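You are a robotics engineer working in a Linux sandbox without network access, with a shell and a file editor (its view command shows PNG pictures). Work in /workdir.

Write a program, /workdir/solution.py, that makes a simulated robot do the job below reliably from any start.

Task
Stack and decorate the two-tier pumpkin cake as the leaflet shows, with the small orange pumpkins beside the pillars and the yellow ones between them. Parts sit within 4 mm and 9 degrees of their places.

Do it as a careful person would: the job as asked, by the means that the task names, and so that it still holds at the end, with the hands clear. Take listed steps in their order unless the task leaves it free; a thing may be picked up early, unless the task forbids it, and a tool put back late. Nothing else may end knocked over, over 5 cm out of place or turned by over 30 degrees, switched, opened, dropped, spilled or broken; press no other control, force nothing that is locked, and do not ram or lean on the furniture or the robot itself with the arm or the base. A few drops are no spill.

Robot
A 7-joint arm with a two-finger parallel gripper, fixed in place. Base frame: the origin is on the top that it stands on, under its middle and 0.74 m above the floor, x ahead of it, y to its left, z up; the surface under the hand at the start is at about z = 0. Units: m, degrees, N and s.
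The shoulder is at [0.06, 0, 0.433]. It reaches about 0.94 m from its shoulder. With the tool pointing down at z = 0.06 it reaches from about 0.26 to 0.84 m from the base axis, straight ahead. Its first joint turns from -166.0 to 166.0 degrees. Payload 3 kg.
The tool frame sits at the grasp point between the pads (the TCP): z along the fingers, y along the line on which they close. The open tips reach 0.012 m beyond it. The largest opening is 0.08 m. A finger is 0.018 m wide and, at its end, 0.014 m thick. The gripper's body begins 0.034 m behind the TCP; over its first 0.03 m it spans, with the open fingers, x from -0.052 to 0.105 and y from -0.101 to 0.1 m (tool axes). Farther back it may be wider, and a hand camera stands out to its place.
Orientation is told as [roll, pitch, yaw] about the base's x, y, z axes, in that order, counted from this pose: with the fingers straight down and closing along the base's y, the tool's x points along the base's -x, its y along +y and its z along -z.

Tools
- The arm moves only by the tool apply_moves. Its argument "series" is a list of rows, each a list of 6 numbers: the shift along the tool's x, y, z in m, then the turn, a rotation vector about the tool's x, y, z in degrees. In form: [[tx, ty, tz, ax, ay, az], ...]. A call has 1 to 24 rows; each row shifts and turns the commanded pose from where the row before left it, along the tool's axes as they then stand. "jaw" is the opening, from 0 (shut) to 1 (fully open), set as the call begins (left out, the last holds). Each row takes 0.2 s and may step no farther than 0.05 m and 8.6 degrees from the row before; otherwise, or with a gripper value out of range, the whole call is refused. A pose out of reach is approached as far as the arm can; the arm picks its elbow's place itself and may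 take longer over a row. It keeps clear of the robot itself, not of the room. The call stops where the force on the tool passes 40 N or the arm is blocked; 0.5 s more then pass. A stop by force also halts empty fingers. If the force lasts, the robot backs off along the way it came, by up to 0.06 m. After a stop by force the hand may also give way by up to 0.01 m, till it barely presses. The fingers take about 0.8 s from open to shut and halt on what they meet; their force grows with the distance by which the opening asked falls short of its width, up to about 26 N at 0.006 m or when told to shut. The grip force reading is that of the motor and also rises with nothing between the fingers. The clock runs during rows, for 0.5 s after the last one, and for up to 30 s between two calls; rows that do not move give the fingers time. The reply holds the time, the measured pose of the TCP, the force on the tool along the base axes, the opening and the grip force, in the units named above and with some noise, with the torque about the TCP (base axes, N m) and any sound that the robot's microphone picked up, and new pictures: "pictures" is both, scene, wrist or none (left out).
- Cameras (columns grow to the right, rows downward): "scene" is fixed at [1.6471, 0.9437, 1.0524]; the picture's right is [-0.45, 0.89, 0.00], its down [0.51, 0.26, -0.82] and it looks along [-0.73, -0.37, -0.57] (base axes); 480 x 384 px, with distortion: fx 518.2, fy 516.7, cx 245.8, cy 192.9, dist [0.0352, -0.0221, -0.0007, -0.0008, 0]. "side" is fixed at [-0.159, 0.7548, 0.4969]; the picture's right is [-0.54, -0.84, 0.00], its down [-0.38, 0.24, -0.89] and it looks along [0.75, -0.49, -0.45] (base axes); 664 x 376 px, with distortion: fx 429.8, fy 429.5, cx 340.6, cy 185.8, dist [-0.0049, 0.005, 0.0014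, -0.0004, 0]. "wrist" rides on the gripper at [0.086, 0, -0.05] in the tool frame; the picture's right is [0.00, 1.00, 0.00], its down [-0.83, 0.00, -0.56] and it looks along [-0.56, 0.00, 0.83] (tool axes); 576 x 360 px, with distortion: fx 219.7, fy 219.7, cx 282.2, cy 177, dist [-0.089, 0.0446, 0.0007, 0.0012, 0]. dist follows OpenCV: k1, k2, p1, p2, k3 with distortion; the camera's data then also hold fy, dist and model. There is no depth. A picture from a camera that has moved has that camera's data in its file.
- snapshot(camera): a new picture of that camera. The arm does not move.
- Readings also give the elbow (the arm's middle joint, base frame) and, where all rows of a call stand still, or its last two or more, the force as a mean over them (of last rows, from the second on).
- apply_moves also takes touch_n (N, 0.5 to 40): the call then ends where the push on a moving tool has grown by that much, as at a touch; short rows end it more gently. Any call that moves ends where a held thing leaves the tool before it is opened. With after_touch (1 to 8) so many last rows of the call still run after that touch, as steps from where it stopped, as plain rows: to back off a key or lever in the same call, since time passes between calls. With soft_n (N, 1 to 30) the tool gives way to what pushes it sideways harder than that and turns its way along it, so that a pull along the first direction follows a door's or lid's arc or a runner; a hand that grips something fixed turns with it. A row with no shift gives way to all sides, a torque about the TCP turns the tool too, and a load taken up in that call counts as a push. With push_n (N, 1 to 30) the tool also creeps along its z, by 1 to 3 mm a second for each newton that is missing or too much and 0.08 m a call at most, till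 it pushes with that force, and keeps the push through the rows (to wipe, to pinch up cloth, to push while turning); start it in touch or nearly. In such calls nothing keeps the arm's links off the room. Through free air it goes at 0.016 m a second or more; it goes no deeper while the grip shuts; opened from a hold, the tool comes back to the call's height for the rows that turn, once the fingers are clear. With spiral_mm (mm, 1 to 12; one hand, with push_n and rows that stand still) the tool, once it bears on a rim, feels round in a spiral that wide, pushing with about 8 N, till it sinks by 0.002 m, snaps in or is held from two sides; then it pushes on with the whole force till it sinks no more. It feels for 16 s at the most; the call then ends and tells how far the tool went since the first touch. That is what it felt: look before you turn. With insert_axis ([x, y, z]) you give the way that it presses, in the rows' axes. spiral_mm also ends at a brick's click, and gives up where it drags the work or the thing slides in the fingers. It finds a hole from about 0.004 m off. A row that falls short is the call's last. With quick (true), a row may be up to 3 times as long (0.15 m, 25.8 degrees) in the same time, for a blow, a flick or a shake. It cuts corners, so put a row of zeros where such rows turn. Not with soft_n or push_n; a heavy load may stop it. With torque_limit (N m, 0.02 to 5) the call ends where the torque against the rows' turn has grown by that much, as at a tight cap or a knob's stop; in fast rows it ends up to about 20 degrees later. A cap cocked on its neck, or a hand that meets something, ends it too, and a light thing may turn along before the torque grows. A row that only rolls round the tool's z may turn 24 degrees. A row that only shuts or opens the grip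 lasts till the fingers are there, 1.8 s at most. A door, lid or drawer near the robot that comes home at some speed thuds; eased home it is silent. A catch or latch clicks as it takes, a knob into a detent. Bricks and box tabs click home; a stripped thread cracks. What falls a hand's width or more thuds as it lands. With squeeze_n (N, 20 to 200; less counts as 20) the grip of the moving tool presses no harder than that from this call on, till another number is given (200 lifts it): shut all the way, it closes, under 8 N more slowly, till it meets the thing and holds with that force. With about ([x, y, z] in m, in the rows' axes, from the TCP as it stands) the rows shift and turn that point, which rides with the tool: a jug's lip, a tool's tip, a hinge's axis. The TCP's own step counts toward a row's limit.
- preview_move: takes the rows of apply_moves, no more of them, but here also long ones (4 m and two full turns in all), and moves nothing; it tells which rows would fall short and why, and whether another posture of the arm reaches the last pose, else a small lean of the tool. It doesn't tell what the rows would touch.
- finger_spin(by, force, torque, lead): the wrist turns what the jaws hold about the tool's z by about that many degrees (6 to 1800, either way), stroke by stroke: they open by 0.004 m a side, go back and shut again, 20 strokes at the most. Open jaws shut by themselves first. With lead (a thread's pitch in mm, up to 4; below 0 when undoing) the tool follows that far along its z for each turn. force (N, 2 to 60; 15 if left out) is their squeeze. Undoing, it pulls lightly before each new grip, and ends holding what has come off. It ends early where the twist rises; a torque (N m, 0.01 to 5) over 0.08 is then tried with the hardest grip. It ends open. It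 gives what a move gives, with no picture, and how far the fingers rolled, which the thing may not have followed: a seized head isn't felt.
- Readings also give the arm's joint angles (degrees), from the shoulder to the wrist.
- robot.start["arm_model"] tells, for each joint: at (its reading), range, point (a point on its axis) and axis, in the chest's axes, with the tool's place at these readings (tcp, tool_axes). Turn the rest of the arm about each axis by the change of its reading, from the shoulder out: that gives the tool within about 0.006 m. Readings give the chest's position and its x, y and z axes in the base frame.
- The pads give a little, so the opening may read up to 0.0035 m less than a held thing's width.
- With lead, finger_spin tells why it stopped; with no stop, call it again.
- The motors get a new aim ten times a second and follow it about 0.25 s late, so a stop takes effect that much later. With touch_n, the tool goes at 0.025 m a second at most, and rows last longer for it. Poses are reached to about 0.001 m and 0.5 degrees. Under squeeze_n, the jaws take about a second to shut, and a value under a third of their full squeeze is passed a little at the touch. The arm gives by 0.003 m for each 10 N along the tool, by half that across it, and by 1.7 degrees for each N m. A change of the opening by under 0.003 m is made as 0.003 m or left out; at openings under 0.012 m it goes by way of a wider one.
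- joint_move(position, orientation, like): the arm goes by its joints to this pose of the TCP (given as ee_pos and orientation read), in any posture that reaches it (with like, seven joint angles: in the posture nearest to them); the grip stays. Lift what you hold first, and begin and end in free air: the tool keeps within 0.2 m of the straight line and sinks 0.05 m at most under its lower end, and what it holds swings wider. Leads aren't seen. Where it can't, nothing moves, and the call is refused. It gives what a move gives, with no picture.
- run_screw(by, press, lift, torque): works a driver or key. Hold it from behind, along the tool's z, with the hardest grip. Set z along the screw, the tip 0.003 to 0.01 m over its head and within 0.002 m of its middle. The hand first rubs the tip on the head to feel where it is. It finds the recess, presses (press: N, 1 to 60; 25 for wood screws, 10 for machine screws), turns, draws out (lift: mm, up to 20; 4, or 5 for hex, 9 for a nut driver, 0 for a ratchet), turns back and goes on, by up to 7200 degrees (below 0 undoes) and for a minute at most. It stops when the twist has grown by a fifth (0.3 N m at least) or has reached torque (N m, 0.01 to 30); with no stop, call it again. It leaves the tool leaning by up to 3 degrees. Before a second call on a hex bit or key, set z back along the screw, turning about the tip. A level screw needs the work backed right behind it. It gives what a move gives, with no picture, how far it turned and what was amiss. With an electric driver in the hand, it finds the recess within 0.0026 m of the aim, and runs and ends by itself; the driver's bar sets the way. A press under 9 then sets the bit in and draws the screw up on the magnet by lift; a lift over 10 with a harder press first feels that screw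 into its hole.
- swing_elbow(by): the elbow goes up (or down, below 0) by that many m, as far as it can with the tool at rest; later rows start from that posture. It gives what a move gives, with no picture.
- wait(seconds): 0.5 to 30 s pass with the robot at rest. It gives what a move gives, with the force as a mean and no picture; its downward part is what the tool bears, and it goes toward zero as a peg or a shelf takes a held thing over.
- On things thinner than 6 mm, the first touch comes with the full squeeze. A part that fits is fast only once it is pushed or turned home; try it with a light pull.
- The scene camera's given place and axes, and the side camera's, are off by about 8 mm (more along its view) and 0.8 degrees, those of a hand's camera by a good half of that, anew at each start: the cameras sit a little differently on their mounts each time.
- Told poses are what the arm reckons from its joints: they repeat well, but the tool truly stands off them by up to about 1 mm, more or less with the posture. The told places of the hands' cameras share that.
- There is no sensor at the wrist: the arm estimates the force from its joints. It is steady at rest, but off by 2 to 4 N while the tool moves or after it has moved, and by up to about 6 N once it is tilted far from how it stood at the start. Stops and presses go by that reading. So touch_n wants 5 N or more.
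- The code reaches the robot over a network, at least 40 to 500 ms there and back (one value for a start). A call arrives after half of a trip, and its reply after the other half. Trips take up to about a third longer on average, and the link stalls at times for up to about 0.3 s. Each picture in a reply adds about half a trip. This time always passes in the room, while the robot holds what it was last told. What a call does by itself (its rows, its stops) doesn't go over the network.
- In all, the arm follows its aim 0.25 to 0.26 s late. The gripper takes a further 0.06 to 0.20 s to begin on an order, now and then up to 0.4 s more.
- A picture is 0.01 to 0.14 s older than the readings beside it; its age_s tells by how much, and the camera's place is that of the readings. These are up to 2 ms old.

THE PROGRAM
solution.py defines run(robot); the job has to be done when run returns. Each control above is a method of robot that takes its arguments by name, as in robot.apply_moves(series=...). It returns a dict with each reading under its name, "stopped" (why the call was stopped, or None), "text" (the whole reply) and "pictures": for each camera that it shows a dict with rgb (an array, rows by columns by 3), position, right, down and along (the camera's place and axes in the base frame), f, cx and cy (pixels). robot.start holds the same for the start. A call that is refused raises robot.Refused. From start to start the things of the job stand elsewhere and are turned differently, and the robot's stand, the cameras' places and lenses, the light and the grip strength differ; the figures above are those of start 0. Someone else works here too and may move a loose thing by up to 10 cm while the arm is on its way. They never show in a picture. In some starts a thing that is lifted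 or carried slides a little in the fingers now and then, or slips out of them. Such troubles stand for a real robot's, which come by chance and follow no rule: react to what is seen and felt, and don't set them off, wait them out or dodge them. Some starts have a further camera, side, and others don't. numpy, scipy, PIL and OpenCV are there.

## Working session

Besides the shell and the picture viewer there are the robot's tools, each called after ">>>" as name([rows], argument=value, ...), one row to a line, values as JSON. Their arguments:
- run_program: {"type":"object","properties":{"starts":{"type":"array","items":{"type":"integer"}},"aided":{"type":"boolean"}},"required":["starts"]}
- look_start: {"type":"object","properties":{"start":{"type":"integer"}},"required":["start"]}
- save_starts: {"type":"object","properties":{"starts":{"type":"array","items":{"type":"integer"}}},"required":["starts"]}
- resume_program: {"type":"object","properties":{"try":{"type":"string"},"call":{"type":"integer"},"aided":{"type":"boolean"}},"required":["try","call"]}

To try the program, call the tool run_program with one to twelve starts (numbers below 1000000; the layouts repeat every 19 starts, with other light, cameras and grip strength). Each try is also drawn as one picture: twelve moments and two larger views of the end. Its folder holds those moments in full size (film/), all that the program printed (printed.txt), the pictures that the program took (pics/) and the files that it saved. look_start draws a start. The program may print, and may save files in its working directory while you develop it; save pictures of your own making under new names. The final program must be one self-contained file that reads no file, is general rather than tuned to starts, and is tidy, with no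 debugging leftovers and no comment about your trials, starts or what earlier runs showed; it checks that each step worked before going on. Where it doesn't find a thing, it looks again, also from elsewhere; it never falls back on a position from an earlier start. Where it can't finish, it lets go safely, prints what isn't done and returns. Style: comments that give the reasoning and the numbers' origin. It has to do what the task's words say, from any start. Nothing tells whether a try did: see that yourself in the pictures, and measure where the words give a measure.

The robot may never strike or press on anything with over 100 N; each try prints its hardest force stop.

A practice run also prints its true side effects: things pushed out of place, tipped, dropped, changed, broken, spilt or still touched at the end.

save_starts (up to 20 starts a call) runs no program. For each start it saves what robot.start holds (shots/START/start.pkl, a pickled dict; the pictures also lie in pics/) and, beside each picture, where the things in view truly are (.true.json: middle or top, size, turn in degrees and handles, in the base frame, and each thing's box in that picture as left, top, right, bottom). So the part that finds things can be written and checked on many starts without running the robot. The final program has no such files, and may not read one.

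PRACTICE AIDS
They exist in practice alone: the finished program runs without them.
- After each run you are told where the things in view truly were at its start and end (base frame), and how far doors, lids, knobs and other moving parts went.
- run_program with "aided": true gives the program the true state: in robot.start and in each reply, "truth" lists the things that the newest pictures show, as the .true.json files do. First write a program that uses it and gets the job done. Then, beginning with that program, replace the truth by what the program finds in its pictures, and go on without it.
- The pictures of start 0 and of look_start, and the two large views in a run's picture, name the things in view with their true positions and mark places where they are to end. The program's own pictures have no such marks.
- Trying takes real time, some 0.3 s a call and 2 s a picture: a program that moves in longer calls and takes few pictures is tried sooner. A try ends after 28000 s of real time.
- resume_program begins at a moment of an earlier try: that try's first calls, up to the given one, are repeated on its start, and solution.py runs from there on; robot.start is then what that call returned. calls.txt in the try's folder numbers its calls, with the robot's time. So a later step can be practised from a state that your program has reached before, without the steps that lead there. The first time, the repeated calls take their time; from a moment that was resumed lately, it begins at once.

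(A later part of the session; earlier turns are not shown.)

```bash
cd /workdir; cat src_sandwich/p4_job.py; diff src/p4_job.py src_sandwich/p4_job.py | grep '^<' | head -90; diff src/p5_run.py src_sandwich/p5_run.py; diff src/p1_arm.py src_sandwich/p1_arm.py
```

```text
# ------------------------------------------------------------------- ways of doing each thing

CAMERA = np.array([0.087, 0.0, -0.05])                                      # in the tool's axes
CAMERA_AXES = np.array([[0, 1, 0], [-0.83, 0, -0.56], [-0.56, 0, 0.83]]).T  # right, down, along
GAZE = 23       # from the fingers to the middle of the picture's part above them

Grip = namedtuple('Grip', 'kind tip axis')  # a held part's lower end and its axis, in the tool's axes


def part_balls(grip):
    kind = grip.kind
    if kind in (PILLAR, STICK):
        stations = [(h, kind.radius) for h in np.linspace(kind.radius, kind.top - kind.foot - kind.radius, 12)]
    else:
        stations = [(0.002, 0.002), (0.01, 0.002), ((kind.holder + kind.top) / 2 - kind.foot, kind.radius)]
    return np.array([[*(grip.tip + h * grip.axis), r] for h, r in stations])


def finger_balls(opening):
    """Each finger with its mount, a little enlarged: what has to be left out of a picture."""
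    finger = np.vstack([FINGER, [[x, y, -0.046, 0.003] for x in (-0.009, 0.009) for y in (0.014, 0.03)]])
    finger = finger + [0, opening / 2, 0, 0.0015]
    return [finger, finger * [1, -1, 1, 1]]


def sight_balls(target):
    """Points on the line from the camera to `target` (tool axes), which must not be hidden."""
    way = CAMERA - target
    lengths = np.arange(0.02, np.linalg.norm(way), 0.01)
    return np.c_[target + lengths[:, None] * unit(way), np.zeros(len(lengths))]


def way_out(R):
    """Straight up; backward along the fingers where they lie nearly level under something."""
    return UP if R[2, 2] < -0.8 else -R[:, 2]


class Table:
    """Where the things are, as last seen."""

    def __init__(self):
        self.cake = self.leaflet = None
        self.board = None       # the tier board: its pedestal, and the azimuth of the pillars' end
        self.tier = None        # the small tier's middle while it stands on the pedestal
        self.patches = []       # the two blue boards, as points
        self.waiting = []       # (kind, place) of the parts in their holders
        self.holders = []       # (kind, place) of the emptied holders
        self.filled = set()     # the PLACES that are done
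        self.stacked = []       # (radius, top) of the small tier and of what stands on it

    def hole(self, place):
        if place.ring:
            return self.cake.hole(place)
        return at_height(self.cake.middle, self.stacked[(LARGE, STICK).index(place.kind)][1])

    def drums(self):
        """The cake so far."""
        drums = [(*self.cake.middle[:2], CAKE_RADIUS, 0, CAKE_TOP)]
        drums += [(*self.hole(p)[:2], p.kind.radius, 0, seated_top(p.kind, CAKE_TOP)) for p in self.filled if p.ring]
        if self.stacked:
            drums.append((*self.cake.middle[:2], PLATE_RADIUS, 0, PILLAR_TOP + PLATE_THICKNESS))
        return drums + [(*self.cake.middle[:2], radius, 0, top) for radius, top in self.stacked]

    def obstacles(self, skip=None, sink=None, floor=BOARD_TOP):
        """`skip`: a spot whose things are left out. `sink`: the height of a top that a part goes into."""
        drums = [(*p[:2], kind.radius, 0, kind.top) for kind, p in self.waiting]
        drums += [(*p[:2], 0.012 if kind is PILLAR else 0.009, 0, kind.holder) for kind, p in self.holders]
        if self.board:
            drums.append((*self.board.middle[:2], PEDESTAL_RADIUS, 0, PEDESTAL_TOP))
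        if self.tier is not None:
            drums += [(*self.tier[:2], PLATE_RADIUS, 0, PEDESTAL_TOP + PLATE_THICKNESS),
                      (*self.tier[:2], TIER_RADIUS, 0, PEDESTAL_TOP + TIER_HEIGHT)]
        drums = [d for d in drums if skip is None or apart(d, skip) > 0.02]
        if self.cake:
            drums += [(*d[:4], d[4] - 0.03 * (d[4] == sink)) for d in self.drums()]
        if not self.leaflet:
            return Obstacles(drums, floor=LEAFLET_TOP)
        axes, half = turned('z', self.leaflet.yaw) @ turned('y', LEAFLET_LEAN), np.array([0.03, *LEAFLET_SIZE / 2])
        return Obstacles(drums, [(self.leaflet.middle + axes @ (half * [1, 0, 1]), axes, half)], floor)


def view_ways(points, distance, slants, balls, earlier=(), toward=None):
    """Poses that show the points above the fingers, looking at one of the `slants` from straight down."""
    for (rank, slant), yaw in itertools.product(enumerate(slants), range(0, 360, 15)):
        R = leaning(yaw, slant - GAZE)
        camera = points.mean(axis=0) - distance * leaning(yaw, slant)[:, 2]
        right, down, ahead = ((points - camera) @ R @ CAMERA_AXES).T
        outside = (np.abs(right) > 1.15 * ahead) | (down < -0.75 * ahead) | (down > 0.27 * ahead)
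        again = sum(np.linalg.norm(camera - c) < 0.3 * distance for c in earlier)
        astray = 0.0 if toward is None else abs(wrap(yaw - toward)) / 60
        yield Way(3 * outside.mean() + 0.1 * rank + again + astray, [(camera - R @ CAMERA, R)], [balls])


def pick_ways(kind, spot):
    """Look from 6 cm back, slide in along the fingers, lift clear of the holder, and leave."""
    spread, shut = hand_balls(kind.opening), hand_balls(2 * kind.radius)
    for (rank, lean), yaw in itertools.product(enumerate(kind.leans), range(0, 360, 15 if kind is not STICK else 6)):
        R = leaning(yaw, lean)
        fingers = R[:, 2]
        grasp = at_height(spot, kind.grip) - kind.short * fingers
        grip = Grip(kind, R.T @ (at_height(spot, kind.foot) - grasp), R.T @ UP)
        lifted = grasp + (kind.holder - kind.foot + 0.002) * UP
        sight = sight_balls(R.T @ (at_height(spot, kind.top) - grasp) + [0, 0, 0.06])
        poses = [grasp - 0.06 * fingers, grasp - 0.025 * fingers, grasp, lifted, lifted + 0.05 * way_out(R)]
        balls = [np.vstack([spread, sight]), spread, spread, shut, np.vstack([shut, part_balls(grip)])]
        yield Way(0.1 * rank, [(p, R) for p in poses], balls, grip)


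def set_ways(grip, hole):
    """Look from a little way out, come over the hole, sink the part, open; the part's axis is upright."""
    kind = grip.kind
    lean = np.degrees(np.arctan2(-grip.axis[0], -grip.axis[2]))
    holding, spread = np.vstack([hand_balls(2 * kind.radius), part_balls(grip)]), hand_balls(kind.opening - 0.004)
    for yaw in range(0, 360, 10):
        R = leaning(yaw, lean)
        over = hole - R @ grip.tip
        look = over + 0.008 * UP + (0.03 * UP if lean > 0 else -0.05 * R[:, 2])    # the part mustn't hide the hole
        poses = [look, over + 0.008 * UP, over - kind.sunk * UP]
        balls = [np.vstack([holding, sight_balls(R.T @ (hole - look))]), holding, spread]
        yield Way(0.0, [(p, R) for p in poses], balls)


# The small tier is wider than the jaws open and its plate is too thin to carry it in a pinch, so it
# is taken as a sandwich: one finger under the plate, the other on the icing. The hand is 0.2 m tall
# this way round and can only get under the plate pitched by 29 degrees; the lower finger then tips
# the tier on its pedestal. Each stage is (distance of the lower pad's heel from the pedestal's axis,
# its height, the hand's pitch). The tip stops 3 mm short of the pedestal, and the last stage is such
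# that the tier lies parallel to the fingers when the upper pad arrives, else that pad levers it out.
SCOOP = [(0.097, 0.066, 36), (0.077, 0.0505, 34), (0.065, 0.0495, 31), (0.056, 0.0495, 29),
         (0.050, 0.0515, 27.5), (0.049, 0.0595, 21), (0.047, 0.065, 18)]
LIFT = [(0.006, 15), (0.03, 14), (0.13, 14)]    # (rise, pitch) with the tier in the grip
# The upper pad only gets wholly onto the icing if the tier overhangs toward the hand. Its pegs
# stand 11 mm off the pedestal, so this much is free.
OVERHANG = 0.008
SANDWICH = 0.0455       # the opening at which the cake pushes back with about 6 N; 7 N would dent it

# The tier in that grip, in the tool's axes: the middle of its underside and its axis, and the
# hand's azimuth from a peg.
HeldTier = namedtuple('HeldTier', 'middle axis offset')
WELL_HELD = HeldTier(np.array([0.0, -TIER_HEIGHT / 2, 0.041]), np.array([0.0, 1.0, 0.0]), 60.0)


def tier_balls(held):
    """The plate's rim, the circle of the pegs' tips and the cake."""
    forward = unit(np.cross([1, 0, 0], held.axis))
    rim = circle(1, 0, 24) @ [np.cross(held.axis, forward), forward, held.axis]
    return np.vstack([np.c_[held.middle + radius * rim + rise * held.axis, np.full(len(rim), ball)]
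                      for radius, rise, ball in ((0.064, 0.002, 0.004), (0.042, -0.006, 0.006), (0.03, 0.034, 0.018))])


def scoop_ways(board):
    """From any side that leaves the lower finger room beside the pegs, and later the pillars.

    The pegs can't be seen; they lie 60 and 180 degrees from the board's long axis.
    """
    spread, holding = hand_balls(FULL_OPENING), np.vstack([hand_balls(SANDWICH), tier_balls(WELL_HELD)])
    for azimuth in board.yaw + np.arange(0, 360, 2):
        offset = wrap(azimuth - board.yaw - 60, 120)
        if abs(offset) < 26:
            continue
        poses = []
        for reach, height, pitch in SCOOP:
            R = sideways(azimuth, pitch)
            poses.append((at_height(board.middle + reach * heading(azimuth), height) + R @ [0, FULL_OPENING / 2, 0.005], R))
        poses.insert(0, (poses[0][0] + 0.1 * UP, poses[0][1]))
        poses += [(poses[-1][0] + rise * UP, sideways(azimuth, pitch)) for rise, pitch in LIFT]
        balls = [spread] * (len(poses) - len(LIFT)) + [holding] * len(LIFT)
        yield Way(max(0, 36 - abs(offset)) / 15, poses, balls, (azimuth, offset))


PUSH_OPENING = 0.016


def push_ways(middle, goal):
    """Two finger tips, a little apart so that it doesn't turn, slide the tier by its side."""
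    ahead = unit(at_height(goal - middle, 0))
    touch = TIER_RADIUS + 0.008         # half a finger's width, less what the gap between them swallows
    behind = at_height(middle - (touch + 0.009) * ahead, PEDESTAL_TOP + TIER_HEIGHT / 2)
    end = at_height(goal - touch * ahead, behind[2])
    for yaw in azimuth_of(ahead) + np.array([0, 180]):
        poses = [behind + 0.06 * UP, behind, end, end - 0.008 * ahead, behind + 0.06 * UP]
        yield Way(0.0, [(p, leaning(yaw, 0)) for p in poses], [hand_balls(PUSH_OPENING)] * len(poses))


# (rise, shift toward the hand) of the far peg's root over its pillar's mouth: the tilted peg's tip
# is 3 mm nearer than its root, so it comes down on that slant. Then the open lower finger draws
# out and sinks, which lets the near pegs down into their pillars, and leaves under the plate.
LOWER = [(0.07, 0.0), (0.016, -0.003), (0.008, -0.002), (0.001, -0.001)]
LEAVE = [(0.0, 0.014), (-0.005, 0.024), (-0.009, 0.032), (-0.009, 0.065)]


def stack_ways(held, cake):
    """The tier comes down tilted, far peg first; any of the three pillars may take that peg."""
    gripping, spread = hand_balls(SANDWICH), hand_balls(FULL_OPENING)
    balls = [np.vstack([gripping, tier_balls(held)])] + [gripping] * (len(LOWER) - 1) + [spread] * len(LEAVE)
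    far = wrap(held.offset - 180, 120) + 180
    toward = np.array([np.sin(np.radians(far)), 0, -np.cos(np.radians(far))])
    peg = held.middle + PILLAR_RING * unit(toward - (toward @ held.axis) * held.axis)
    for pillar, pitch in itertools.product(cake.yaw + np.array([0, 120, 240]), range(14, 19)):
        azimuth = pillar + far
        R = sideways(azimuth, pitch)
        seated = at_height(cake.middle + PILLAR_RING * heading(pillar), PILLAR_TOP) - R @ peg
        poses = [(seated + rise * UP + shift * heading(azimuth), R) for rise, shift in LOWER + LEAVE]
        yield Way(0.4 * (pitch - 14), poses, balls, (azimuth, pitch))
< # The small tier is wider than the jaws open and would dent, so it is pinched by its plate's rim,
< # one finger below and one above. The hand is 0.2 m tall that way round and has to pitch down to
< # reach the low plate; pitched, the upper finger would dig into the cake before the rim is far enough
< # in. So the lower finger first tips the tier on its pedestal, and then the jaws close step by step.
< BITE = 0.013            # the rim's way in from the finger tips; the pads' second half begins at 10 mm
< TIPPED = 15.5           # as far as is safe: the plate slides on its pedestal from about 18 degrees
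< CLOSING = (0.068, 0.056, 0.048, 0.042, 0.037, 0.032, 0.027, 0.022, 0.017, 0.012)
< CARRIED = 7             # the least pitch at which the hand passes the large tier's side by 4 mm
< WELL_HELD = HeldTier(np.array([0.0, -0.004, 0.012 - BITE + PLATE_RADIUS]), turned('x', 2) @ [0, 1, 0], 60.0)
< def rim_pose(middle, azimuth, tilt, opening, out=0.0, up=0.0):
<     """The lower pad under the rim of the tier, which is tipped about the pedestal's far edge.
<     The hand is pitched like the plate, or by as much more as keeps it 1.5 mm over the board.
<     lever, angle = PEDESTAL_RADIUS + PLATE_RADIUS, np.radians(tilt)
<     rim = (at_height(middle, PEDESTAL_TOP + lever * np.sin(angle) + up)
<            + (lever * np.cos(angle) - PEDESTAL_RADIUS + out) * heading(azimuth))
<     for pitch in np.arange(CARRIED if up > 0 else tilt, 45, 0.25):
<         R = sideways(azimuth, pitch)
<         p = rim + R @ [0, opening / 2, BITE - 0.012]
<         if p[2] + R[2] @ HAND_CORNER[:3] - HAND_CORNER[3] > BOARD_TOP + 0.0015:
<             break
<     return p, R
< 
< 
< def pinch_stages(middle, azimuth):
<     """(pose, opening) for coming in under the rim, tipping, closing and lifting."""
<     under = [(0, FULL_OPENING, 0.017, -0.003), (0, FULL_OPENING, 0, -0.002)]
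<     tipping = [(tilt, FULL_OPENING) for tilt in np.linspace(0, TIPPED, 5)]
<     closing = [(TIPPED, opening) for opening in CLOSING]
<     # The plate comes to lie along the shut fingers at 22 degrees, and leaves the pedestal there.
<     lifting = [(TIPPED, 0.007), (22, PLATE_THICKNESS)] + [(22, PLATE_THICKNESS, 0, up) for up in (0.012, 0.03, 0.11)]
<     return [[(rim_pose(middle, azimuth, *stage), stage[1]) for stage in stages]
<             for stages in (under, tipping, closing, lifting)]
< 
< 
< def seat_pose(held, cake, pillar, rise=0.0):
<     """The pose at which the peg farthest from the hand is `rise` over its seat in that pillar."""
<     R = sideways(pillar + far, CARRIED)
<     return at_height(cake.middle + PILLAR_RING * heading(pillar), PILLAR_TOP + rise) - R @ peg, R
< 
< 
< def carry_poses(first, last, height):
<     """Stops from one pose over to another, close enough for joint moves to keep the tier level."""
<     start = azimuth_of(-first[1][:, 2])
<     turn = wrap(azimuth_of(-last[1][:, 2]) - start)
<     return [(at_height(first[0] + share * (last[0] - first[0]), height), sideways(start + share * turn, CARRIED))
<             for share in np.linspace(0, 1, int(abs(turn) / 25) + 3)]
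< 
< 
< def tier_ways(middle, yaw, cake):
<     """The whole journey, as the wrist must not flip on it; best from midway between two pegs.
< 
<     `yaw` is the azimuth of a peg. The note holds the azimuth of the hand, the pillar for the far
<     peg and the poses of the carry.
<     """
<     for azimuth in yaw + np.arange(0, 360, 2):
<         held = WELL_HELD._replace(offset=wrap(azimuth - yaw, 120))
<         if abs(held.offset) < 20:
<             continue
<         under, _, closing, lifting = pinch_stages(middle, azimuth)
<         taking = [((under[0][0][0] + 0.1 * UP, under[0][0][1]), FULL_OPENING), under[0], closing[2], lifting[0]]
<         holding = np.vstack([hand_balls(PLATE_THICKNESS), tier_balls(held)])
<         for pillar, height in itertools.product(cake.yaw + np.array([0, 120, 240]), (0.22, 0.28, 0.34)):
<             seat = seat_pose(held, cake, pillar, -0.01)
<             carry = carry_poses(lifting[-1][0], seat, height)
<             poses = [pose for pose, _ in taking] + carry + [seat]
<             balls = [hand_balls(opening) for _, opening in taking] + [holding] * len(carry) + [hand_balls(0.004)]
<             yield Way((60 - abs(held.offset)) / 30 + height, poses, balls, (azimuth, pillar, carry))
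114,115c114
<             left = np.sign(wrap(azimuth_of(R[:, 2]) - toward))
<             return [np.array([toward - 10 * left, 50, 0, 100, 90 * left, 60, -90 + 35 * left])]
---
>             return [np.array([toward + 15, 45, 0, 100, -70, 80, -125])]
```

```bash
cd /workdir; cat src/p5_run.py
```

```text
# ----------------------------------------------------------------------------------- the job

class Job:
    ATTEMPTS = 4        # at each step

    def __init__(self, robot):
        self.robot, self.arm, self.table = robot, Arm(robot), Table()
        self.planner = Planner(self.arm)
        self.mount, self.calibrated = np.zeros(6), False
        self.held = None        # a Grip or a HeldTier
        self.origin = None      # how the held thing was taken: (poses, index of the grasp, opening)

    # ------------------------------------------------------------------------------ moving

    def load(self):
        if self.held is None:
            return []
        return [part_balls(self.held) if isinstance(self.held, Grip) else tier_balls(self.held)]

    def check_hold(self):
        """A hard part keeps the jaws apart (the pads give by up to 5 mm); the soft tier pushes back."""
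        if isinstance(self.held, Grip):
            holding = -0.006 < self.arm.width - 2 * self.held.kind.radius < 0.003
        else:
            holding = self.held is None or self.arm.squeeze > 2
        if not holding:
            self.held = None
            raise Trouble('the thing is not in the fingers')

    def follow(self, motion):
        """A stop for a lost thing also comes when it has only slid; then the move goes on."""
        for _ in range(3):
            stopped = motion()
            self.check_hold()
            if not stopped:
                return
            if 'left the tool' not in stopped:
                break
        raise Trouble(f'the arm was stopped ({stopped})')

    def go(self, p, R, **options):
        self.follow(lambda: self.arm.move(p, R, **options))

    def plan(self, ways, obstacles, what, least=0.001):
        way = self.planner.best(ways, obstacles, least)
        if way is None:
            raise Trouble(f'there is no free way to {what}')
        return way

    def travel(self, way):
        balls = np.vstack([hand_balls(self.arm.width), *self.load()])
        self.follow(lambda: self.planner.travel(way, self.table.obstacles(), balls))

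    def back_off(self):
        """Out from between things after a step has failed; a hand that is high up is clear already."""
        arm = self.arm
        if self.table.obstacles().gap(posed(np.vstack([hand_balls(arm.width), *self.load()]), arm.p, arm.R)) < 0.01:
            arm.move(arm.p + 0.04 * (UP if self.held else way_out(arm.R)), arm.R, step=0.005)

    # ----------------------------------------------------------------------------- looking

    def view(self, hidden=()):
        picture, arm = self.arm.picture(), self.arm
        self.check_hold()
        carried = finger_balls(arm.width) + self.load()
        return View(picture, self.mount, [posed(balls, arm.p, arm.R) for balls in carried] + list(hidden))

    def look_at(self, points, distance, slants, earlier=None, toward=None, hidden=()):
        """Goes where the points are in view, but not to an `earlier` place of the camera."""
        earlier = [] if earlier is None else earlier
        balls = np.vstack([hand_balls(self.arm.width), *self.load()])
        ways = view_ways(points, distance, slants, balls, earlier, toward)
        self.travel(self.plan(ways, self.table.obstacles(), 'look from', least=0.012))
        view = self.view(hidden)
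        earlier.append(view.origin)
        return view

    def glance(self):
        """A first idea of the cake and the leaflet from the fixed camera, good to about 2 cm."""
        view = View(self.robot.start['pictures']['scene'])
        for middle, _, _ in search(view, CAKE_PATTERN, grid([0.3, 0], 0.75, 0.02), 0.02, least=0.7):
            self.table.cake, self.table.leaflet = Disc(middle, 0.0), find_leaflet(view, middle, least=0.55)

    def overview(self):
        """From high up: the cake roughly, the leaflet and the two boards; sweeps the table if need be."""
        table, earlier = self.table, []
        sweep = [0.5 * heading(azimuth) for azimuth in (0, 35, -35, 70, -70)]
        middle = table.cake.middle if table.cake else sweep.pop(0)
        for _ in range(9):
            points = circle(0.25, 0.03)
            if table.leaflet:       # the boards lie left and right of the cake, as the leaflet faces it
                points = points * [0.8, 1.5, 1] @ turned('z', table.leaflet.yaw).T
            view = self.look_at(middle + points, 0.46, (5, 15, -10), earlier)
            found = search(view, CAKE_PATTERN, grid(middle, 0.3, 0.015), 0.015, least=0.6)
            if found:
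                middle = found[0][0]
                table.leaflet = (find_leaflet(view, middle, table.leaflet) or find_leaflet(view, middle)
                                 or table.leaflet)
                table.patches = blue_patches(view, middle)
                if table.leaflet and len(table.patches) == 2:
                    table.cake = Disc(middle, table.cake.yaw if table.cake else 0.0)
                    return view
            elif sweep:
                middle = sweep.pop(0)
        raise Trouble('the cake, the leaflet and the two boards were not all found')

    def calibrate(self):
        """The hand's camera is up to 1 cm off its told place; the cake's holes, seen from four sides, tell how."""
        table, views, cakes = self.table, [], []
        for turn, slant in ((-70, 28), (70, 28), (0, 38), (0, -10), (-35, 10), (35, 10)):
            view = self.look_at(table.cake.middle + circle(0.09, CAKE_TOP), 0.21, (slant,),
                                toward=azimuth_of(table.cake.middle) + turn)
            cake = find_cake(view, table.cake.middle, 0.04, table.filled)
            if cake:
                views, cakes = views + [view], cakes + [cake]
            if len(views) == 4:
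                mount, cake, misfit = calibrate(views, cakes, table.filled)
                if misfit < 1.2:
                    self.mount, self.calibrated, table.cake = mount, True, cake
                    return
                break
        raise Trouble("the cake's holes were not seen in the same places from four sides")

    def locate_cake(self):
        """By its marks; once the small tier covers those, by the topmost hole."""
        table, earlier = self.table, []
        for _ in range(3):
            top = table.stacked[-1][1] if table.stacked else CAKE_TOP
            view = self.look_at(table.cake.middle + circle(0.09, top), 0.23, (5, 18), earlier)
            if table.stacked:
                hole = find_hole(view, at_height(table.cake.middle, top), (PICK_HOLE, STICK_HOLE)[len(table.stacked) > 1], 0.025)
                cake = None if hole is None else table.cake._replace(middle=at_height(hole, 0))
            else:
                cake = find_cake(view, table.cake.middle, 0.12, table.filled)
            if cake:
                table.cake = cake
                return
        raise Trouble('the cake is not where it was')

    def missing(self):
        """The kinds of which fewer are known than the cake still needs."""
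        needed = [place.kind for place in PLACES + TOPPINGS if place not in self.table.filled]
        known = [kind for kind, _ in self.table.waiting] + ([self.held.kind] if isinstance(self.held, Grip) else [])
        return [kind for kind in set(needed) if known.count(kind) < needed.count(kind)]

    def look_at_boards(self):
        """Finds the parts and the small tier; looks from other sides while something is missing."""
        table, earlier = self.table, []
        table.waiting, table.tier = [], None
        # What stands on the cake must not be taken for a part on a board behind it.
        cake = [np.c_[np.vstack([circle(r, z) for z in (0, top)]) + [x, y, 0], np.zeros(24)]
                for x, y, r, _, top in table.drums()]
        for patch in table.patches * 4:
            points = np.vstack([patch[::3], patch[::7] + 0.09 * UP])
            view = self.look_at(points, 0.3, (15, 5, -15, 28), earlier, hidden=cake)
            poses = on_blue(view, grid(patch.mean(axis=0), 0.2, 0.003))
            for shape, count in ((PILLAR, 3), (LARGE, 1), (ORANGE, 6), (STICK, 1)):
                for kind, spot in find_parts(view, shape, poses, count):
                    if all(apart(spot, other) > 0.03 for _, other in table.waiting):
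                        table.waiting.append((kind, spot))
            if table.tier is None and not table.stacked:
                table.tier = find_tier(view, patch.mean(axis=0), 0.15)
                if table.tier is not None:
                    table.board = find_board(view, table.tier) or table.board
            if not self.missing() and (table.stacked or table.tier is not None and table.board):
                return

    def survey(self):
        view = self.overview()
        if self.calibrated:
            self.locate_cake()
        else:
            self.calibrate()
            view.remount(self.mount)
            self.table.leaflet = find_leaflet(view, self.table.cake.middle, self.table.leaflet) or self.table.leaflet
        self.look_at_boards()

    # ------------------------------------------------------------------- the upright parts

    def pick(self, kind):
        table, arm = self.table, self.arm
        options = [(self.planner.best(pick_ways(kind, spot), table.obstacles(skip=spot)), spot)
                   for other, spot in table.waiting if other is kind]
        if not any(way for way, _ in options):
            raise Trouble(f'no {kind.name} was found within reach')
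        way, spot = min((option for option in options if option[0]), key=lambda option: option[0].cost)
        arm.jaws(kind.opening)
        self.travel(way)
        # Measured again from the very posture that takes it, so that the arm's own errors cancel.
        found = find_parts(self.view(), kind, grid(spot, 0.006, 0.003), 1)
        if not found or found[0][0] is not kind or apart(found[0][1], spot) > 0.006:
            raise Trouble(f'the {kind.name} is not where it was')
        poses = [(p + found[0][1] - spot, R) for p, R in way.poses]
        self.go(*poses[1])
        self.go(*poses[2], step=0.008)
        arm.jaws(0.0, squeeze_n=20 if kind is STICK else 200)       # the full squeeze cracks cinnamon
        table.waiting = [entry for entry in table.waiting if entry[1] is not spot]
        table.holders.append((kind, spot))
        self.held, self.origin = way.note, (poses, 2, kind.opening)
        self.check_hold()
        self.go(*poses[3], step=0.006)
        self.go(*poses[4])

    def sight_hole(self, view, place):
        """The hole as this picture has it; one that doesn't show is inferred from the nearest marks."""
        table = self.table
        hole = table.hole(place)
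        if not place.ring:
            return find_hole(view, hole, PICK_HOLE if place.kind is LARGE else STICK_HOLE, 0.005)
        marks = sight_marks(view, table.cake, table.filled)
        if place in marks or not marks:
            return marks.get(place)
        return hole + np.average([at_height(p - table.hole(other), 0) for other, p in marks.items()], axis=0,
                                 weights=[(apart(p, hole) + 0.02) ** -2 for p in marks.values()])

    def come_over(self, place):
        """Brings the held part to its hole; returns the hole and the tool's axes."""
        table, confirmed = self.table, False
        for _ in range(3):
            expected = table.hole(place)
            way = self.plan(set_ways(self.held, expected), table.obstacles(sink=expected[2]), 'the hole')
            self.travel(way)
            hole = self.sight_hole(self.view(), place)
            if hole is not None or confirmed:
                return expected if hole is None else hole, way.poses[0][1]
            self.locate_cake()
            confirmed = apart(table.hole(place), expected) < 0.003
        raise Trouble('the hole was not found')

    def enters(self, over, R):
        """Sinks the tip 8 mm, feeling at rest after each step, as the force is unsteady on the move.

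        A tip beside the hole meets about 1.5 N for each mm, so these steps end under the 7 N that dent.
        """
        arm = self.arm
        self.go(over + 0.002 * UP, R, step=0.004, rest=2)
        force, sag = arm.force[2], arm.p[2] - over[2] - 0.002
        for depth in (0.001, 0.0022, 0.0036, 0.0055, 0.008):
            self.go(over - depth * UP, R, rest=2)
            if arm.force[2] - force > 3.2 or arm.p[2] - (over[2] - depth) - sag > 0.0015:
                self.go(over + 0.005 * UP, R)
                return False
        return True

    def set_in(self, place):
        table, arm, kind = self.table, self.arm, place.kind
        hole, R = self.come_over(place)
        aim = hole - R @ self.held.tip
        self.follow(lambda: arm.align(aim + 0.008 * UP, R, self.held.tip))
        # A hole catches a tip from 2 mm off; a ring of tries that far apart covers 4 mm.
        forward = azimuth_of(np.cross(R[:, 1], UP))
        tries = [aim] + [aim + 0.0025 * heading(forward + angle) for angle in (0, 180, 60, 240, 120, 300)]
        over = next((p for p in tries if self.enters(p, R)), None)
        if over is None:
            raise Trouble(f'the {kind.name} did not go into its hole')
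        # The fit is loose, so the part settles by itself; the last 3.5 mm are spare for one that has slid.
        arm.move(over - (kind.sunk - 0.0035) * UP, R, step=0.005, touch_n=6)
        self.check_hold()
        if over[2] - arm.p[2] < kind.sunk - 0.009:
            self.go(over + 0.008 * UP, R, step=0.005)
            raise Trouble(f'the {kind.name} stuck in its hole')
        self.held = None
        arm.jaws(kind.opening - 0.004 * (kind is not STICK))
        table.filled.add(place)
        if not place.ring:
            table.stacked.append((kind.radius, seated_top(kind, hole[2])))
        self.go(arm.aim[0] - 0.03 * R[:, 2], R, step=0.01)
        self.go(arm.aim[0] + 0.03 * UP, R)
        earlier = []
        if not (stands_in(self.view(), kind, hole) or any(
                stands_in(self.look_at(hole + circle(0.04, 0.02), 0.2, (30, 40), earlier), kind, hole) for _ in range(3))):
            table.filled.remove(place)
            del table.stacked[len(table.stacked) - (not place.ring):]
            raise Trouble(f'the {kind.name} does not stand in its hole')

    def add_part(self, place):
        if self.held is None:
            self.pick(place.kind)
        self.set_in(place)

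    # ---------------------------------------------------------------------- the small tier

    def measure_tier(self):
        """The tier and its board in one picture, so that the one is known well against the other."""
        table, earlier = self.table, []
        for _ in range(3):
            points = table.board.middle + board_edges(0.01, 3)[0] @ turned('z', table.board.yaw).T
            view = self.look_at(points, 0.3, (10, 0, 25), earlier)
            tier, board = find_tier(view, table.board.middle, 0.03), find_board(view, table.board.middle)
            if tier is not None and board:
                table.tier, table.board = tier, board
                return
        raise Trouble('the small tier is not on its pedestal')

    def overhang_tier(self, azimuth):
        table = self.table
        for _ in range(4):
            goal = table.board.middle + OVERHANG * heading(azimuth)
            if apart(table.tier, goal) < 0.002:
                return
            way = self.plan(push_ways(table.tier, goal), table.obstacles(skip=table.board.middle), 'the small tier')
            self.arm.jaws(PUSH_OPENING)
            self.travel(way)
            self.follow(lambda: self.arm.align(*way.poses[1]))
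            self.go(*way.poses[2], step=0.002)
            for pose in way.poses[3:]:
                self.go(*pose)
            self.arm.jaws(FULL_OPENING)
            self.measure_tier()
        raise Trouble('the small tier did not slide to the edge of its pedestal')

    def sight_held_tier(self):
        """Measures the tier in the grip; returns a view of what lies beyond it."""
        arm, picture = self.arm, self.arm.picture()
        self.check_hold()
        view = View(picture, self.mount, [posed(balls, arm.p, arm.R) for balls in finger_balls(arm.width)])
        fit = fit_tier(view, arm.p + arm.R @ self.held.middle, arm.R @ self.held.axis, squashed=0.16)
        if fit is None:
            raise Trouble('the small tier sits badly in the grip')
        self.held = self.held._replace(middle=arm.R.T @ (fit[0] - arm.p), axis=arm.R.T @ fit[1])
        # Farther out than 47 mm the pad is on the cake's rounded edge, and it works its way out.
        if self.held.middle[2] > 0.047 or self.held.axis[1] < np.cos(np.radians(6)):
            raise Trouble('the small tier sits badly in the grip')
        return View(picture, self.mount, [posed(balls, arm.p, arm.R) for balls in finger_balls(arm.width) + self.load()])

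    def take_tier(self):
        table, arm = self.table, self.arm
        arm.jaws(FULL_OPENING, squeeze_n=200)
        self.measure_tier()
        # The hand's model is generous at its lower end, which has to come within a hair of the table.
        obstacles = table.obstacles(skip=table.board.middle, floor=-0.01)
        way = self.plan(scoop_ways(table.board), obstacles, 'the small tier', least=0.0005)
        (azimuth, offset), planned = way.note, table.board.middle
        self.overhang_tier(azimuth)
        self.travel(way)
        self.follow(lambda: arm.align(*way.poses[1]))
        fit = fit_tier(self.view(), at_height(table.tier, PEDESTAL_TOP), UP)
        if fit is None:
            raise Trouble('the small tier is not where it was')
        # Sideways the hand lines up with the tier; ahead it is the pedestal that limits it.
        pedestal = table.board.middle + (table.tier - table.board.middle) @ heading(azimuth + 90) * heading(azimuth + 90)
        shift = at_height(pedestal + fit[0] - table.tier - planned, 0)
        poses = [(p + shift, R) for p, R in way.poses]
        grasp = len(SCOOP)
        for pose in poses[2:5]:
            self.go(*pose, step=0.004)
        for pose in poses[5:grasp + 1]:
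            self.go(*pose, step=0.002, turn=1.0)
        arm.jaws(SANDWICH)
        if arm.squeeze < 5:     # the tier's weight, 4 cm beyond the pads, needs that; 3 mm is the least step
            arm.jaws(SANDWICH - 0.0031)
        self.held, self.origin, table.tier = WELL_HELD._replace(offset=offset), (poses, grasp, FULL_OPENING), None
        for pose in poses[grasp + 1:-1]:
            self.go(*pose, step=0.003, turn=1.5)
        self.sight_held_tier()
        self.go(*poses[-1], step=0.01)

    def stack_tier(self):
        table, arm = self.table, self.arm
        self.locate_cake()
        self.take_tier()
        planned = self.plan(stack_ways(self.held, table.cake), table.obstacles(), 'the pillars')
        self.travel(planned)
        # The tier and the pillars' mouths in one picture: the camera's errors are the same for both.
        mouths = sight_marks(self.sight_held_tier(), table.cake, table.filled)
        if len(mouths) < 2:
            raise Trouble('the pillars are not where they were')
        shift = at_height(np.mean([p - table.hole(place) for place, p in mouths.items()], axis=0), 0)
        cake = table.cake._replace(middle=table.cake.middle + shift)
        poses = next(way.poses for way in stack_ways(self.held, cake) if way.note == planned.note)
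        self.follow(lambda: arm.align(*poses[1]))
        for pose in poses[2:len(LOWER)]:
            self.go(*pose, step=0.002)
        self.held = None
        arm.jaws(FULL_OPENING)
        table.stacked.append((TIER_RADIUS, TIER_TOP))
        for pose in poses[len(LOWER):]:
            self.go(*pose, step=0.003)
        fit = fit_tier(self.view(), at_height(cake.middle, PILLAR_TOP), UP)
        self.go(poses[-1][0] + 0.03 * heading(planned.note[0]) + 0.08 * UP, poses[-1][1])
        # A peg on a pillar's rim would hold that side 12 mm up, which tilts the tier by 10 degrees.
        if fit is None or np.linalg.norm(fit[0] - at_height(cake.middle, PILLAR_TOP)) > 0.004 or fit[1][2] < np.cos(np.radians(3)):
            raise Trouble('the small tier does not sit on its pillars')

    # ---------------------------------------------------------------------------- the whole

    def put_back(self):
        """Takes the held thing back along the way it was taken."""
        poses, grasp, opening = self.origin
        q = self.planner.posture(*poses[-1])
        self.travel(Way(0.0, poses[-1:], None, q=self.arm.q if q is None else q))
        for pose in poses[-2:grasp:-1]:
            self.go(*pose, step=0.006, turn=1.5)
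        self.arm.move(*poses[grasp], step=0.003, turn=1.5, touch_n=6)
        self.held = None
        self.arm.jaws(opening)
        for pose in poses[grasp - 1::-1]:
            self.go(*pose, step=0.005, turn=1.5)

    def attempt(self, step, *arguments):
        """After any trouble, everything is looked at anew: things may have been moved or have fallen."""
        for failures in range(self.ATTEMPTS):
            try:
                if failures:
                    self.back_off()
                    if isinstance(self.held, HeldTier) or self.held and failures == 2:
                        self.put_back()
                if failures or not self.table.patches:
                    self.survey()
                return step(*arguments)
            except Trouble as trouble:
                last = trouble
        raise last

    def give_up(self, trouble):
        try:
            self.back_off()
            if self.held:
                self.put_back()
        except Trouble as further:
            print(f'Could not put the held thing back: {further}.')
        left = [place.kind.name for place in PLACES + TOPPINGS if place not in self.table.filled]
        print(f'Stopped: {trouble}. Not done:', ', '.join(left + ['small tier'] * (not self.table.stacked)))

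    def run(self):
        self.glance()
        try:
            for place in PLACES:
                self.attempt(self.add_part, place)
            self.attempt(self.stack_tier)
            for place in TOPPINGS:
                self.attempt(self.add_part, place)
        except Trouble as trouble:
            self.give_up(trouble)


def run(robot):
    Job(robot).run()
```

```bash
cd /workdir; cp src/p4_job.py dev/p4_pinch.py; cp src_sandwich/p4_job.py src/p4_job.py; cat dev/w.py dev/debug.py dev/ed.py dev/e2.py; cat src/p3_see.py | sed -n 1,140p
```

```text
import sys; sys.path.insert(0,'/workdir/dev')
from lib import *
from lay import things
class Rb: pass
def world(s,done=True):
    t=things(s); rb=Rb(); rb.start=start(s); arm=Arm(rb); pl=Planner(arm); w=Table()
    C=t.get('large cake tier',[dict(centre=[0.474,-0.184,0],yaw=135)])[0]; cy=C['yaw']-180
    w.cake=Disc(at_height(C['centre'],0),wrap(cy+30)); T=t['small cake tier'][0]; w.tier=at_height(T['centre'],0); w.board=Pose(w.tier,wrap(T['yaw']-90))
    for n,k in (('cake pillar',PILLAR),('small sugar pumpkin',ORANGE)): w.holders+=[(k,at_height(u['centre'],0)) for u in t[n]]
    for n,k in (('large sugar pumpkin',LARGE),('cinnamon stick',STICK)): w.waiting+=[(k,at_height(u['centre'],0)) for u in t[n]]
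    w.filled=set(PLACES)
    L=t.get('cake leaflet',[dict(centre=w.cake.middle+0.28*heading(cy-90),yaw=cy+180)])[0]; yaw=L['yaw']+90
    w.leaflet=Pose(at_height(L['centre'],0)-0.078*heading(yaw),yaw)
    return w,pl
def state(f,s):
    rb=Rb(); rb.start=start(s); pl=Planner(Arm(rb)); d=eval(open(f).read(),dict(globals(),array=np.array)); w=Table(); vars(w).update(d['table']); return w,pl
def why(ob,balls):
    best=(9,)
    for i in range(len(ob.drums)):
        o=Obstacles(floor=-9); o.drums=ob.drums[i:i+1]; o.boxes=[]; g=o.gap(balls)
        if g<best[0]: best=(g,'r%.0f'%(ob.drums[i][2]*1e3),o)
    for i in range(len(ob.boxes)):
        o=Obstacles(floor=-9); o.boxes=ob.boxes[i:i+1]; g=o.gap(balls)
        if g<best[0]: best=(g,'box',o)
    g=(balls[:,2]-balls[:,3]).min()-ob.floor
    return '%3.0f%-4s'%(best[0]*1e3,best[1])+'f%3.0f'%(g*1e3)


# ---- development wrapper (not part of the final program)
import pickle, sys, time, traceback, warnings
np.set_printoptions(suppress=True, precision=1, linewidth=200)
_log = open('log.txt', 'w'); _all = open('all.txt', 'w'); _S = dict(n=0, calls=0, job=None, truth={})
def L(*a):
    j = _S['job']; print('%5.0f c%d' % (j.arm.reply['clock'], _S['calls']), *a, file=_log, flush=True)
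class _Counted:
    def __init__(s, r): s._r = r; s.start = r.start; s.Refused = r.Refused
    def __getattr__(s, n):
        f = getattr(s._r, n)
        def g(**k):
            r = f(**k); _S['calls'] += 1
            if n != 'snapshot': print(_S['calls'], n[:5], len(k.get('series', [])), 'jaw %.4f' % (k['jaw'] * .08) if 'jaw' in k else '', r['clock'], r['ee_pos'], r['orientation'], r['contact_force'], r['grip_width'], r['grip_force'], (r.get('stopped') or '')[:40], file=_all, flush=True)
            if r.get('stopped'): L('   STOP', n, r['stopped'][:70], r.get('contact_force'))
            for key in ('sound', 'sounds'):
                if r.get(key): L('   SOUND', r[key])
            return r
        return g
_pic = Arm.picture
def _picture(self):
    pic = _pic(self); f = sys._getframe(1); names = []
    while f: names.append(f.f_code.co_name); f = f.f_back
    tag = [n for n in names if n not in ('view', 'look_at', 'w', '<genexpr>', '<lambda>')][0].replace('_', '')
    j = _S['job']; d = dict(pic); del d['rgb']
    d.update(ee_pos=self.p, R=self.R, truth=self.reply.get('truth'), w=self.width, tag=tag, mount=j.mount, png=cv2.imencode('.png', pic['rgb'])[1],
             held=j.held and ((j.held.kind.name, j.held.tip, j.held.axis) if isinstance(j.held, Grip) else tuple(j.held)))
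    pickle.dump(d, open(f"s{_S['n']:03d}_{tag}.pkl", 'wb')); _S['n'] += 1; _S['now'] = d['truth'] or []
    for t in _S['now']:
        if t['name'] in ('large cake tier', 'cake leaflet', 'tier board', 'decoration board', 'small cake tier'):
            o = _S['truth'].get(t['name']); _S['truth'][t['name']] = t
            if o and t['name'] != 'small cake tier' and (np.abs(np.array(o['centre']) - t['centre']).max() > 0.0015 or abs(wrap(o['yaw'] - t['yaw'])) > 1.5):
                L('   CHANGE', t['name'], o['centre'], o['yaw'], '->', t['centre'], t['yaw'])
    return pic
Arm.picture = _picture
_NM = {'pillar': 'cake pillar', 'orange pumpkin': 'small sugar pumpkin', 'yellow pumpkin': 'small sugar pumpkin', 'large pumpkin': 'large sugar pumpkin', 'cinnamon stick': 'cinnamon stick'}
def _near(kind, p):
    c = [t for t in _S.get('now', []) if t['name'] == _NM[kind.name]]
    return min(c, key=lambda t: np.linalg.norm(np.array(t['centre']) - p)) if c else None
def _inhand(j):
    g = j.held; k = g.kind; m = j.arm.p + j.arm.R @ (g.tip + g.axis * (k.top - k.foot) / 2); t = _near(k, m)
    return t and (j.arm.R.T @ (t['centre'] - m) * 1e3, t['tilt'])
def _tier(j):
    t = _S['truth'].get('small cake tier'); return t and (t['centre'], t['yaw'], t['tilt'])
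def _placed(j, r, place):
    h = j.table.cake.hole(place) if place.ring else at_height(j.table.cake.middle, 0.2); t = _near(place.kind, h)
    return t and ((t['centre'] - h)[:2] * 1e3, t['foot_top_z'], t['tilt'])
_after = dict(
    glance=lambda j, r: (j.table.cake, j.table.leaflet), overview=lambda j, r: (j.table.cake.middle * 1e3, j.table.leaflet.middle * 1e3, [len(p) for p in j.table.patches]),
    calibrate=lambda j, r: (j.mount * 1e3, j.table.cake.middle * 1e3, round(j.table.cake.yaw, 1)), locate_cake=lambda j, r: (j.table.cake.middle * 1e3, round(j.table.cake.yaw, 1)),
    look_at_boards=lambda j, r: ([k.name for k in j.missing()], len(j.table.waiting), j.table.tier is not None, 'pics', _S['n']),
    pick=lambda j, r, k: (k.name, j.arm.width, np.round(j.arm.q)), come_over=lambda j, r, p: (_inhand(j), np.round(j.arm.q)), enters=lambda j, r, *a: r or None or 'MISS',
    set_in=_placed, measure_tier=lambda j, r: ((j.table.tier - j.table.board.middle) * 1e3, round(j.table.board.yaw, 1), _tier(j)),
    sight_held_tier=lambda j, r: (j.held.middle * 1e3, j.held.axis * 57.3, round(j.held.offset), j.arm.width, j.arm.squeeze, _tier(j), np.round(j.arm.q)),
    stack_tier=lambda j, r: _tier(j), put_back=lambda j, r: '', back_off=lambda j, r: '')
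def _wrap(name, after):
    f = getattr(Job, name)
    def w(self, *a, **k):
        try: r = f(self, *a, **k)
        except Trouble as e:
            if not getattr(e, 'told', 0): e.told = 1; L('TROUBLE in', name, e, 'pic', _S['n'] - 1); print('TROUBLE', name, e)
            raise
        try: s = after(self, r, *a)
        except Exception as e: s = repr(e)
        if s is not True: L(name, *(s if isinstance(s, tuple) else [s]))
        return r
    setattr(Job, name, w)
for _n, _a in _after.items():
    if hasattr(Job, _n): _wrap(_n, _a)
def run(robot):
    _S['job'] = job = Job(_Counted(robot)); t0 = time.process_time()
    job.run(); L('END cpu %.0f' % (time.process_time() - t0))
for _n in ('PILLAR', 'ORANGE', 'YELLOW', 'LARGE', 'STICK'): _S[globals()[_n].name] = _n
Kind.__repr__ = lambda k: _S[k.name]
def _save(name):
    f = getattr(Job, name)
    def w(self, *a):
        with np.printoptions(precision=7, threshold=99999, suppress=True):
            open(f"state{_S['calls']:03d}_{name}.txt", 'w').write(repr(dict(table=vars(self.table), mount=self.mount, calibrated=self.calibrated, held=self.held, origin=self.origin)))
        return f(self, *a)
    setattr(Job, name, w)
for _n in ('add_part', 'stack_tier', 'take_tier', 'set_in', 'survey', 'sight_held_tier'): _save(_n)
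def restore(robot, text):
    _S['job'] = job = Job(_Counted(robot)); s = eval(text, dict(globals(), array=np.array))
    vars(job.table).update(s.pop('table')); vars(job).update(s); return job
def tr(robot, name='small cake tier'):
    for c in ('wrist', 'scene'):
        o = [t for t in robot.snapshot(camera=c)['truth'] if t['name'] == name]
        if o: return o[0]
class Ed:
    def __init__(s,n): s.p=f'/workdir/src/{n}.py'; s.s=open(s.p).read()
    def __call__(s,a,b):
        assert s.s.count(a)==1,(s.s.count(a),a)
        s.s=s.s.replace(a,b); open(s.p,'w').write(s.s)
    def between(s,a,b,new):
        i=s.s.index(a); j=s.s.index(b,i) if b else len(s.s); s.s=s.s[:i]+new+s.s[j:]; open(s.p,'w').write(s.s)
def reporter(job,base):
    arm=job.arm
    def rep(tag):
        pic=arm.picture(); t=[t for t in arm.reply['truth'] if t['name']=='small cake tier'][0]
        e=unit(at_height(-arm.R[:,2],0))
        a=np.radians(t['tilt']); ax=np.cos(a)*UP-np.sin(a)*e; c=c0=t['centre']-0.021*ax
        f=fit_tier(View(pic,job.mount,[posed(b,arm.p,arm.R) for b in finger_balls(arm.width)]),c,ax)
        if f: c,ax=f[:2]
        rim=c+PLATE_RADIUS*unit(e-(e@ax)*ax); rim0=c0+PLATE_RADIUS*unit(e-(e@ax)*ax)
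        print(tag,'' if f else 'nofit','s %.1f z %.1f tilt %.1f/%d pitch %.1f'%(-(c-base)@e*1e3,c[2]*1e3,np.degrees(np.arcsin(-ax@e)),t['tilt'],np.degrees(np.arcsin(-arm.R[2,2]))),'rim',arm.R.T@(rim-arm.p)*1e3*[1,1,-1]+[0,arm.width*500,12],'/%.1f'%(12-(arm.R.T@(rim0-arm.p))[2]*1e3),'Fz',arm.force[2],'%.1f'%(arm.width*1e3),arm.squeeze)
        _S['rim']=rim; _S['tilt']=np.degrees(np.arcsin(-ax@e)); return c
    return rep


# ------------------------------------------------------------------------------------ seeing

def ramp(x, low, high):
    return np.clip((x - low) / (high - low), 0, 1)


def circle(radius, z, count=12):
    a = np.linspace(0, 2 * np.pi, count, endpoint=False)
    return np.c_[radius * np.cos(a), radius * np.sin(a), np.full(count, z)]


class View:
    """A picture as maps of colour and shade, blank where `hidden` (groups of balls) is in the way.

    Colours are judged by warmth, (R - B) / (R + B), which doesn't change with the light's
    strength: blue boards -0.3, white 0.05, icing 0.15, wood 0.3, sponge 0.5, sugar pumpkins 0.65.
    """

    def __init__(self, picture, mount=np.zeros(6), hidden=()):
        self.told = np.array(picture['position']), np.array([picture[k] for k in ('right', 'down', 'along')]).T
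        self.focal, self.centre = np.array([picture['f'], picture['fy']]), np.array([picture['cx'], picture['cy']])
        self.distortion = np.array(picture['dist'], float)
        self.remount(mount)
        rgb = cv2.GaussianBlur(picture['rgb'].astype(np.float32), (0, 0), 0.6) + 2
        for balls in hidden:
            corners = (balls[:, None, :3] + balls[:, None, 3:] * np.vstack([self.axes.T, -self.axes.T])).reshape(-1, 3)
            outline = self.pixels(corners)
            outline = cv2.convexHull(outline[np.isfinite(outline[:, 0])].astype(np.int32))
            cv2.fillConvexPoly(rgb, outline, (np.nan,) * 3)
        red, green, blue = np.moveaxis(rgb, 2, 0)
        grey, warmth = rgb.mean(axis=2), (red - blue) / (red + blue)
        neutral = ramp(warmth, -0.12, -0.04) * ramp(warmth, 0.28, 0.21)
        self.maps = {
            'blue': ramp(warmth, -0.05, -0.15), 'warm': ramp(warmth, 0.02, 0.14),
            'vivid': ramp(warmth, 0.40, 0.50), 'neutral': neutral,
            'pale': neutral * ramp(grey / np.nanpercentile(grey, 85), 0.5, 0.7),
            'red': ramp(green / red, 0.72, 0.60),               # orange 0.5, sponge 0.55, yellow 0.8
            'shade': -np.log(grey) / 0.5,                       # a hole is at least 0.5 darker in the log
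            # Linear in the picture's values, so that a blurred edge stays in its place.
            'gloom': -grey, 'sugar': 0.6 * red - blue * 1.4, 'cinnamon': red - blue, 'bluish': blue - red,
            'sponge': red * 0.7 - green}

    def remount(self, mount):
        """`mount`: how far the camera sits off its told place and axes (rad), in its own axes."""
        origin, axes = self.told
        self.origin, self.axes = origin + axes @ mount[:3], axes @ Rotation.from_rotvec(mount[3:]).as_matrix()

    def pixels(self, points):
        """Column and row; NaN behind the camera and far outside the lens's field."""
        local = (np.asarray(points) - self.origin) @ self.axes
        depth = np.where(local[..., 2] > 0.4 * np.linalg.norm(local, axis=-1), local[..., 2], np.nan)
        x, y = local[..., 0] / depth, local[..., 1] / depth
        k1, k2, p1, p2, k3 = self.distortion
        rr = x * x + y * y
        k = 1 + rr * (k1 + rr * (k2 + rr * k3))
        return np.stack([x * k + 2 * p1 * x * y + p2 * (rr + 2 * x * x),
                         y * k + p1 * (rr + 2 * y * y) + 2 * p2 * x * y], axis=-1) * self.focal + self.centre

    def read(self, name, pixels):
        pixels = np.nan_to_num(pixels, nan=-9.0)
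        return map_coordinates(self.maps[name], [pixels[..., 1], pixels[..., 0]], order=1, cval=np.nan)


# A pattern is a list of terms: the map is to be higher by `enough` on the inner points than on the
# outer ones. A point is (x, y, z) from the thing's foot, and then, for the outlines of round things,
# an offset (level, upward) across the line of sight.
Term = namedtuple('Term', 'map inner outer enough', defaults=(None, 1.0))


def across(z, radius, count=10):
    """Points on a circle that faces the camera."""
    return np.c_[np.zeros((count, 2)), np.full(count, z), circle(radius, 0, count)[:, :2]]


def along(heights, offsets=(0.0,)):
    """Points on an upright line, or to both sides of it."""
    return np.array([[0, 0, z, s, 0] for z in heights for s in offsets])


def match(view, pattern, poses):
    """How well the pattern fits at each pose (x, y, yaw), from 0 to 1: the product of its terms."""
    scores = np.ones(len(poses))

    def mean(name, points, poses):
        c, s = np.cos(np.radians(poses[:, 2:])), np.sin(np.radians(poses[:, 2:]))
        x, y, z = points[:, :3].T
        world = np.stack([poses[:, :1] + c * x - s * y, poses[:, 1:2] + s * x + c * y, z + 0 * c], axis=-1)
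        if points.shape[1] == 5:
            sight = unit(world - view.origin)
            level = unit(np.cross(sight, UP) + 1e-9)
            world = world + points[:, 3:4] * level + points[:, 4:5] * np.cross(level, sight)
        values = view.read(name, view.pixels(world))
        seen = np.isfinite(values).sum(axis=1)
        return np.where(seen >= 0.3 * len(points), np.nansum(values, axis=1) / seen.clip(1), np.nan)

    for name, inner, outer, enough in pattern:
        alive = np.flatnonzero(scores > 0.05)
        for some in np.array_split(alive, len(alive) // 4000 + 1):
            contrast = mean(name, inner, poses[some]) - (0 if outer is None else mean(name, outer, poses[some]))
            scores[some] *= np.tanh(1.5 * np.nan_to_num(contrast).clip(0) / enough) / np.tanh(1.5)
    return scores


def grid(middle, reach, step, yaws=(0.0,)):
    ticks = np.arange(-round(reach / step), round(reach / step) + 1) * step
    return np.stack(np.meshgrid(middle[0] + ticks, middle[1] + ticks, yaws), axis=-1).reshape(-1, 3)


def search(view, pattern, poses, step, turn=0.0, least=0.25, spacing=0.03, count=1):
    """The best poses that lie `spacing` apart, each refined; a list of (place, yaw, score)."""
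    scores, found = match(view, pattern, poses), []
    while len(found) < count and len(scores) and scores.max() > 0.6 * least:
        pose = poses[scores.argmax()]
        scores[np.hypot(*(poses[:, :2] - pose[:2]).T) < spacing] = 0
        for fraction in (0.5, 0.25):
            near = grid(pose, 2 * fraction * step, fraction * step, pose[2] + np.unique(turn * fraction * np.arange(-2, 3)))
            fits = match(view, pattern, near)
            pose = near[fits > 0.98 * fits.max() - 1e-9].mean(axis=0)
        if fits.max() > least:
            found.append((at_height(pose, 0), pose[2], fits.max()))
    return sorted(found, key=lambda f: -f[2])


def fit_edges(view, name, outline, spreads, span):
    """Moves a model till its edges lie where the map falls most steeply outward.

    outline(x) gives pixels and outward normals for the offsets x, whose likely sizes are `spreads`.
    Returns x and the share of the edge points that found their edge, or (None, 0).
    """
    spreads = np.array(spreads)
    x = np.zeros(len(spreads))
    for span in (span, min(span, 3.0), 2.0):
        pixels, normals = outline(x)
        steps = np.arange(-span - 1.5, span + 1.6, 0.25)
        profiles = view.read(name, pixels[:, None] + steps[:, None] * normals[:, None])
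        seen = np.isfinite(profiles).all(axis=1)
        if seen.sum() < 0.4 * len(seen):
            return None, 0.0
```

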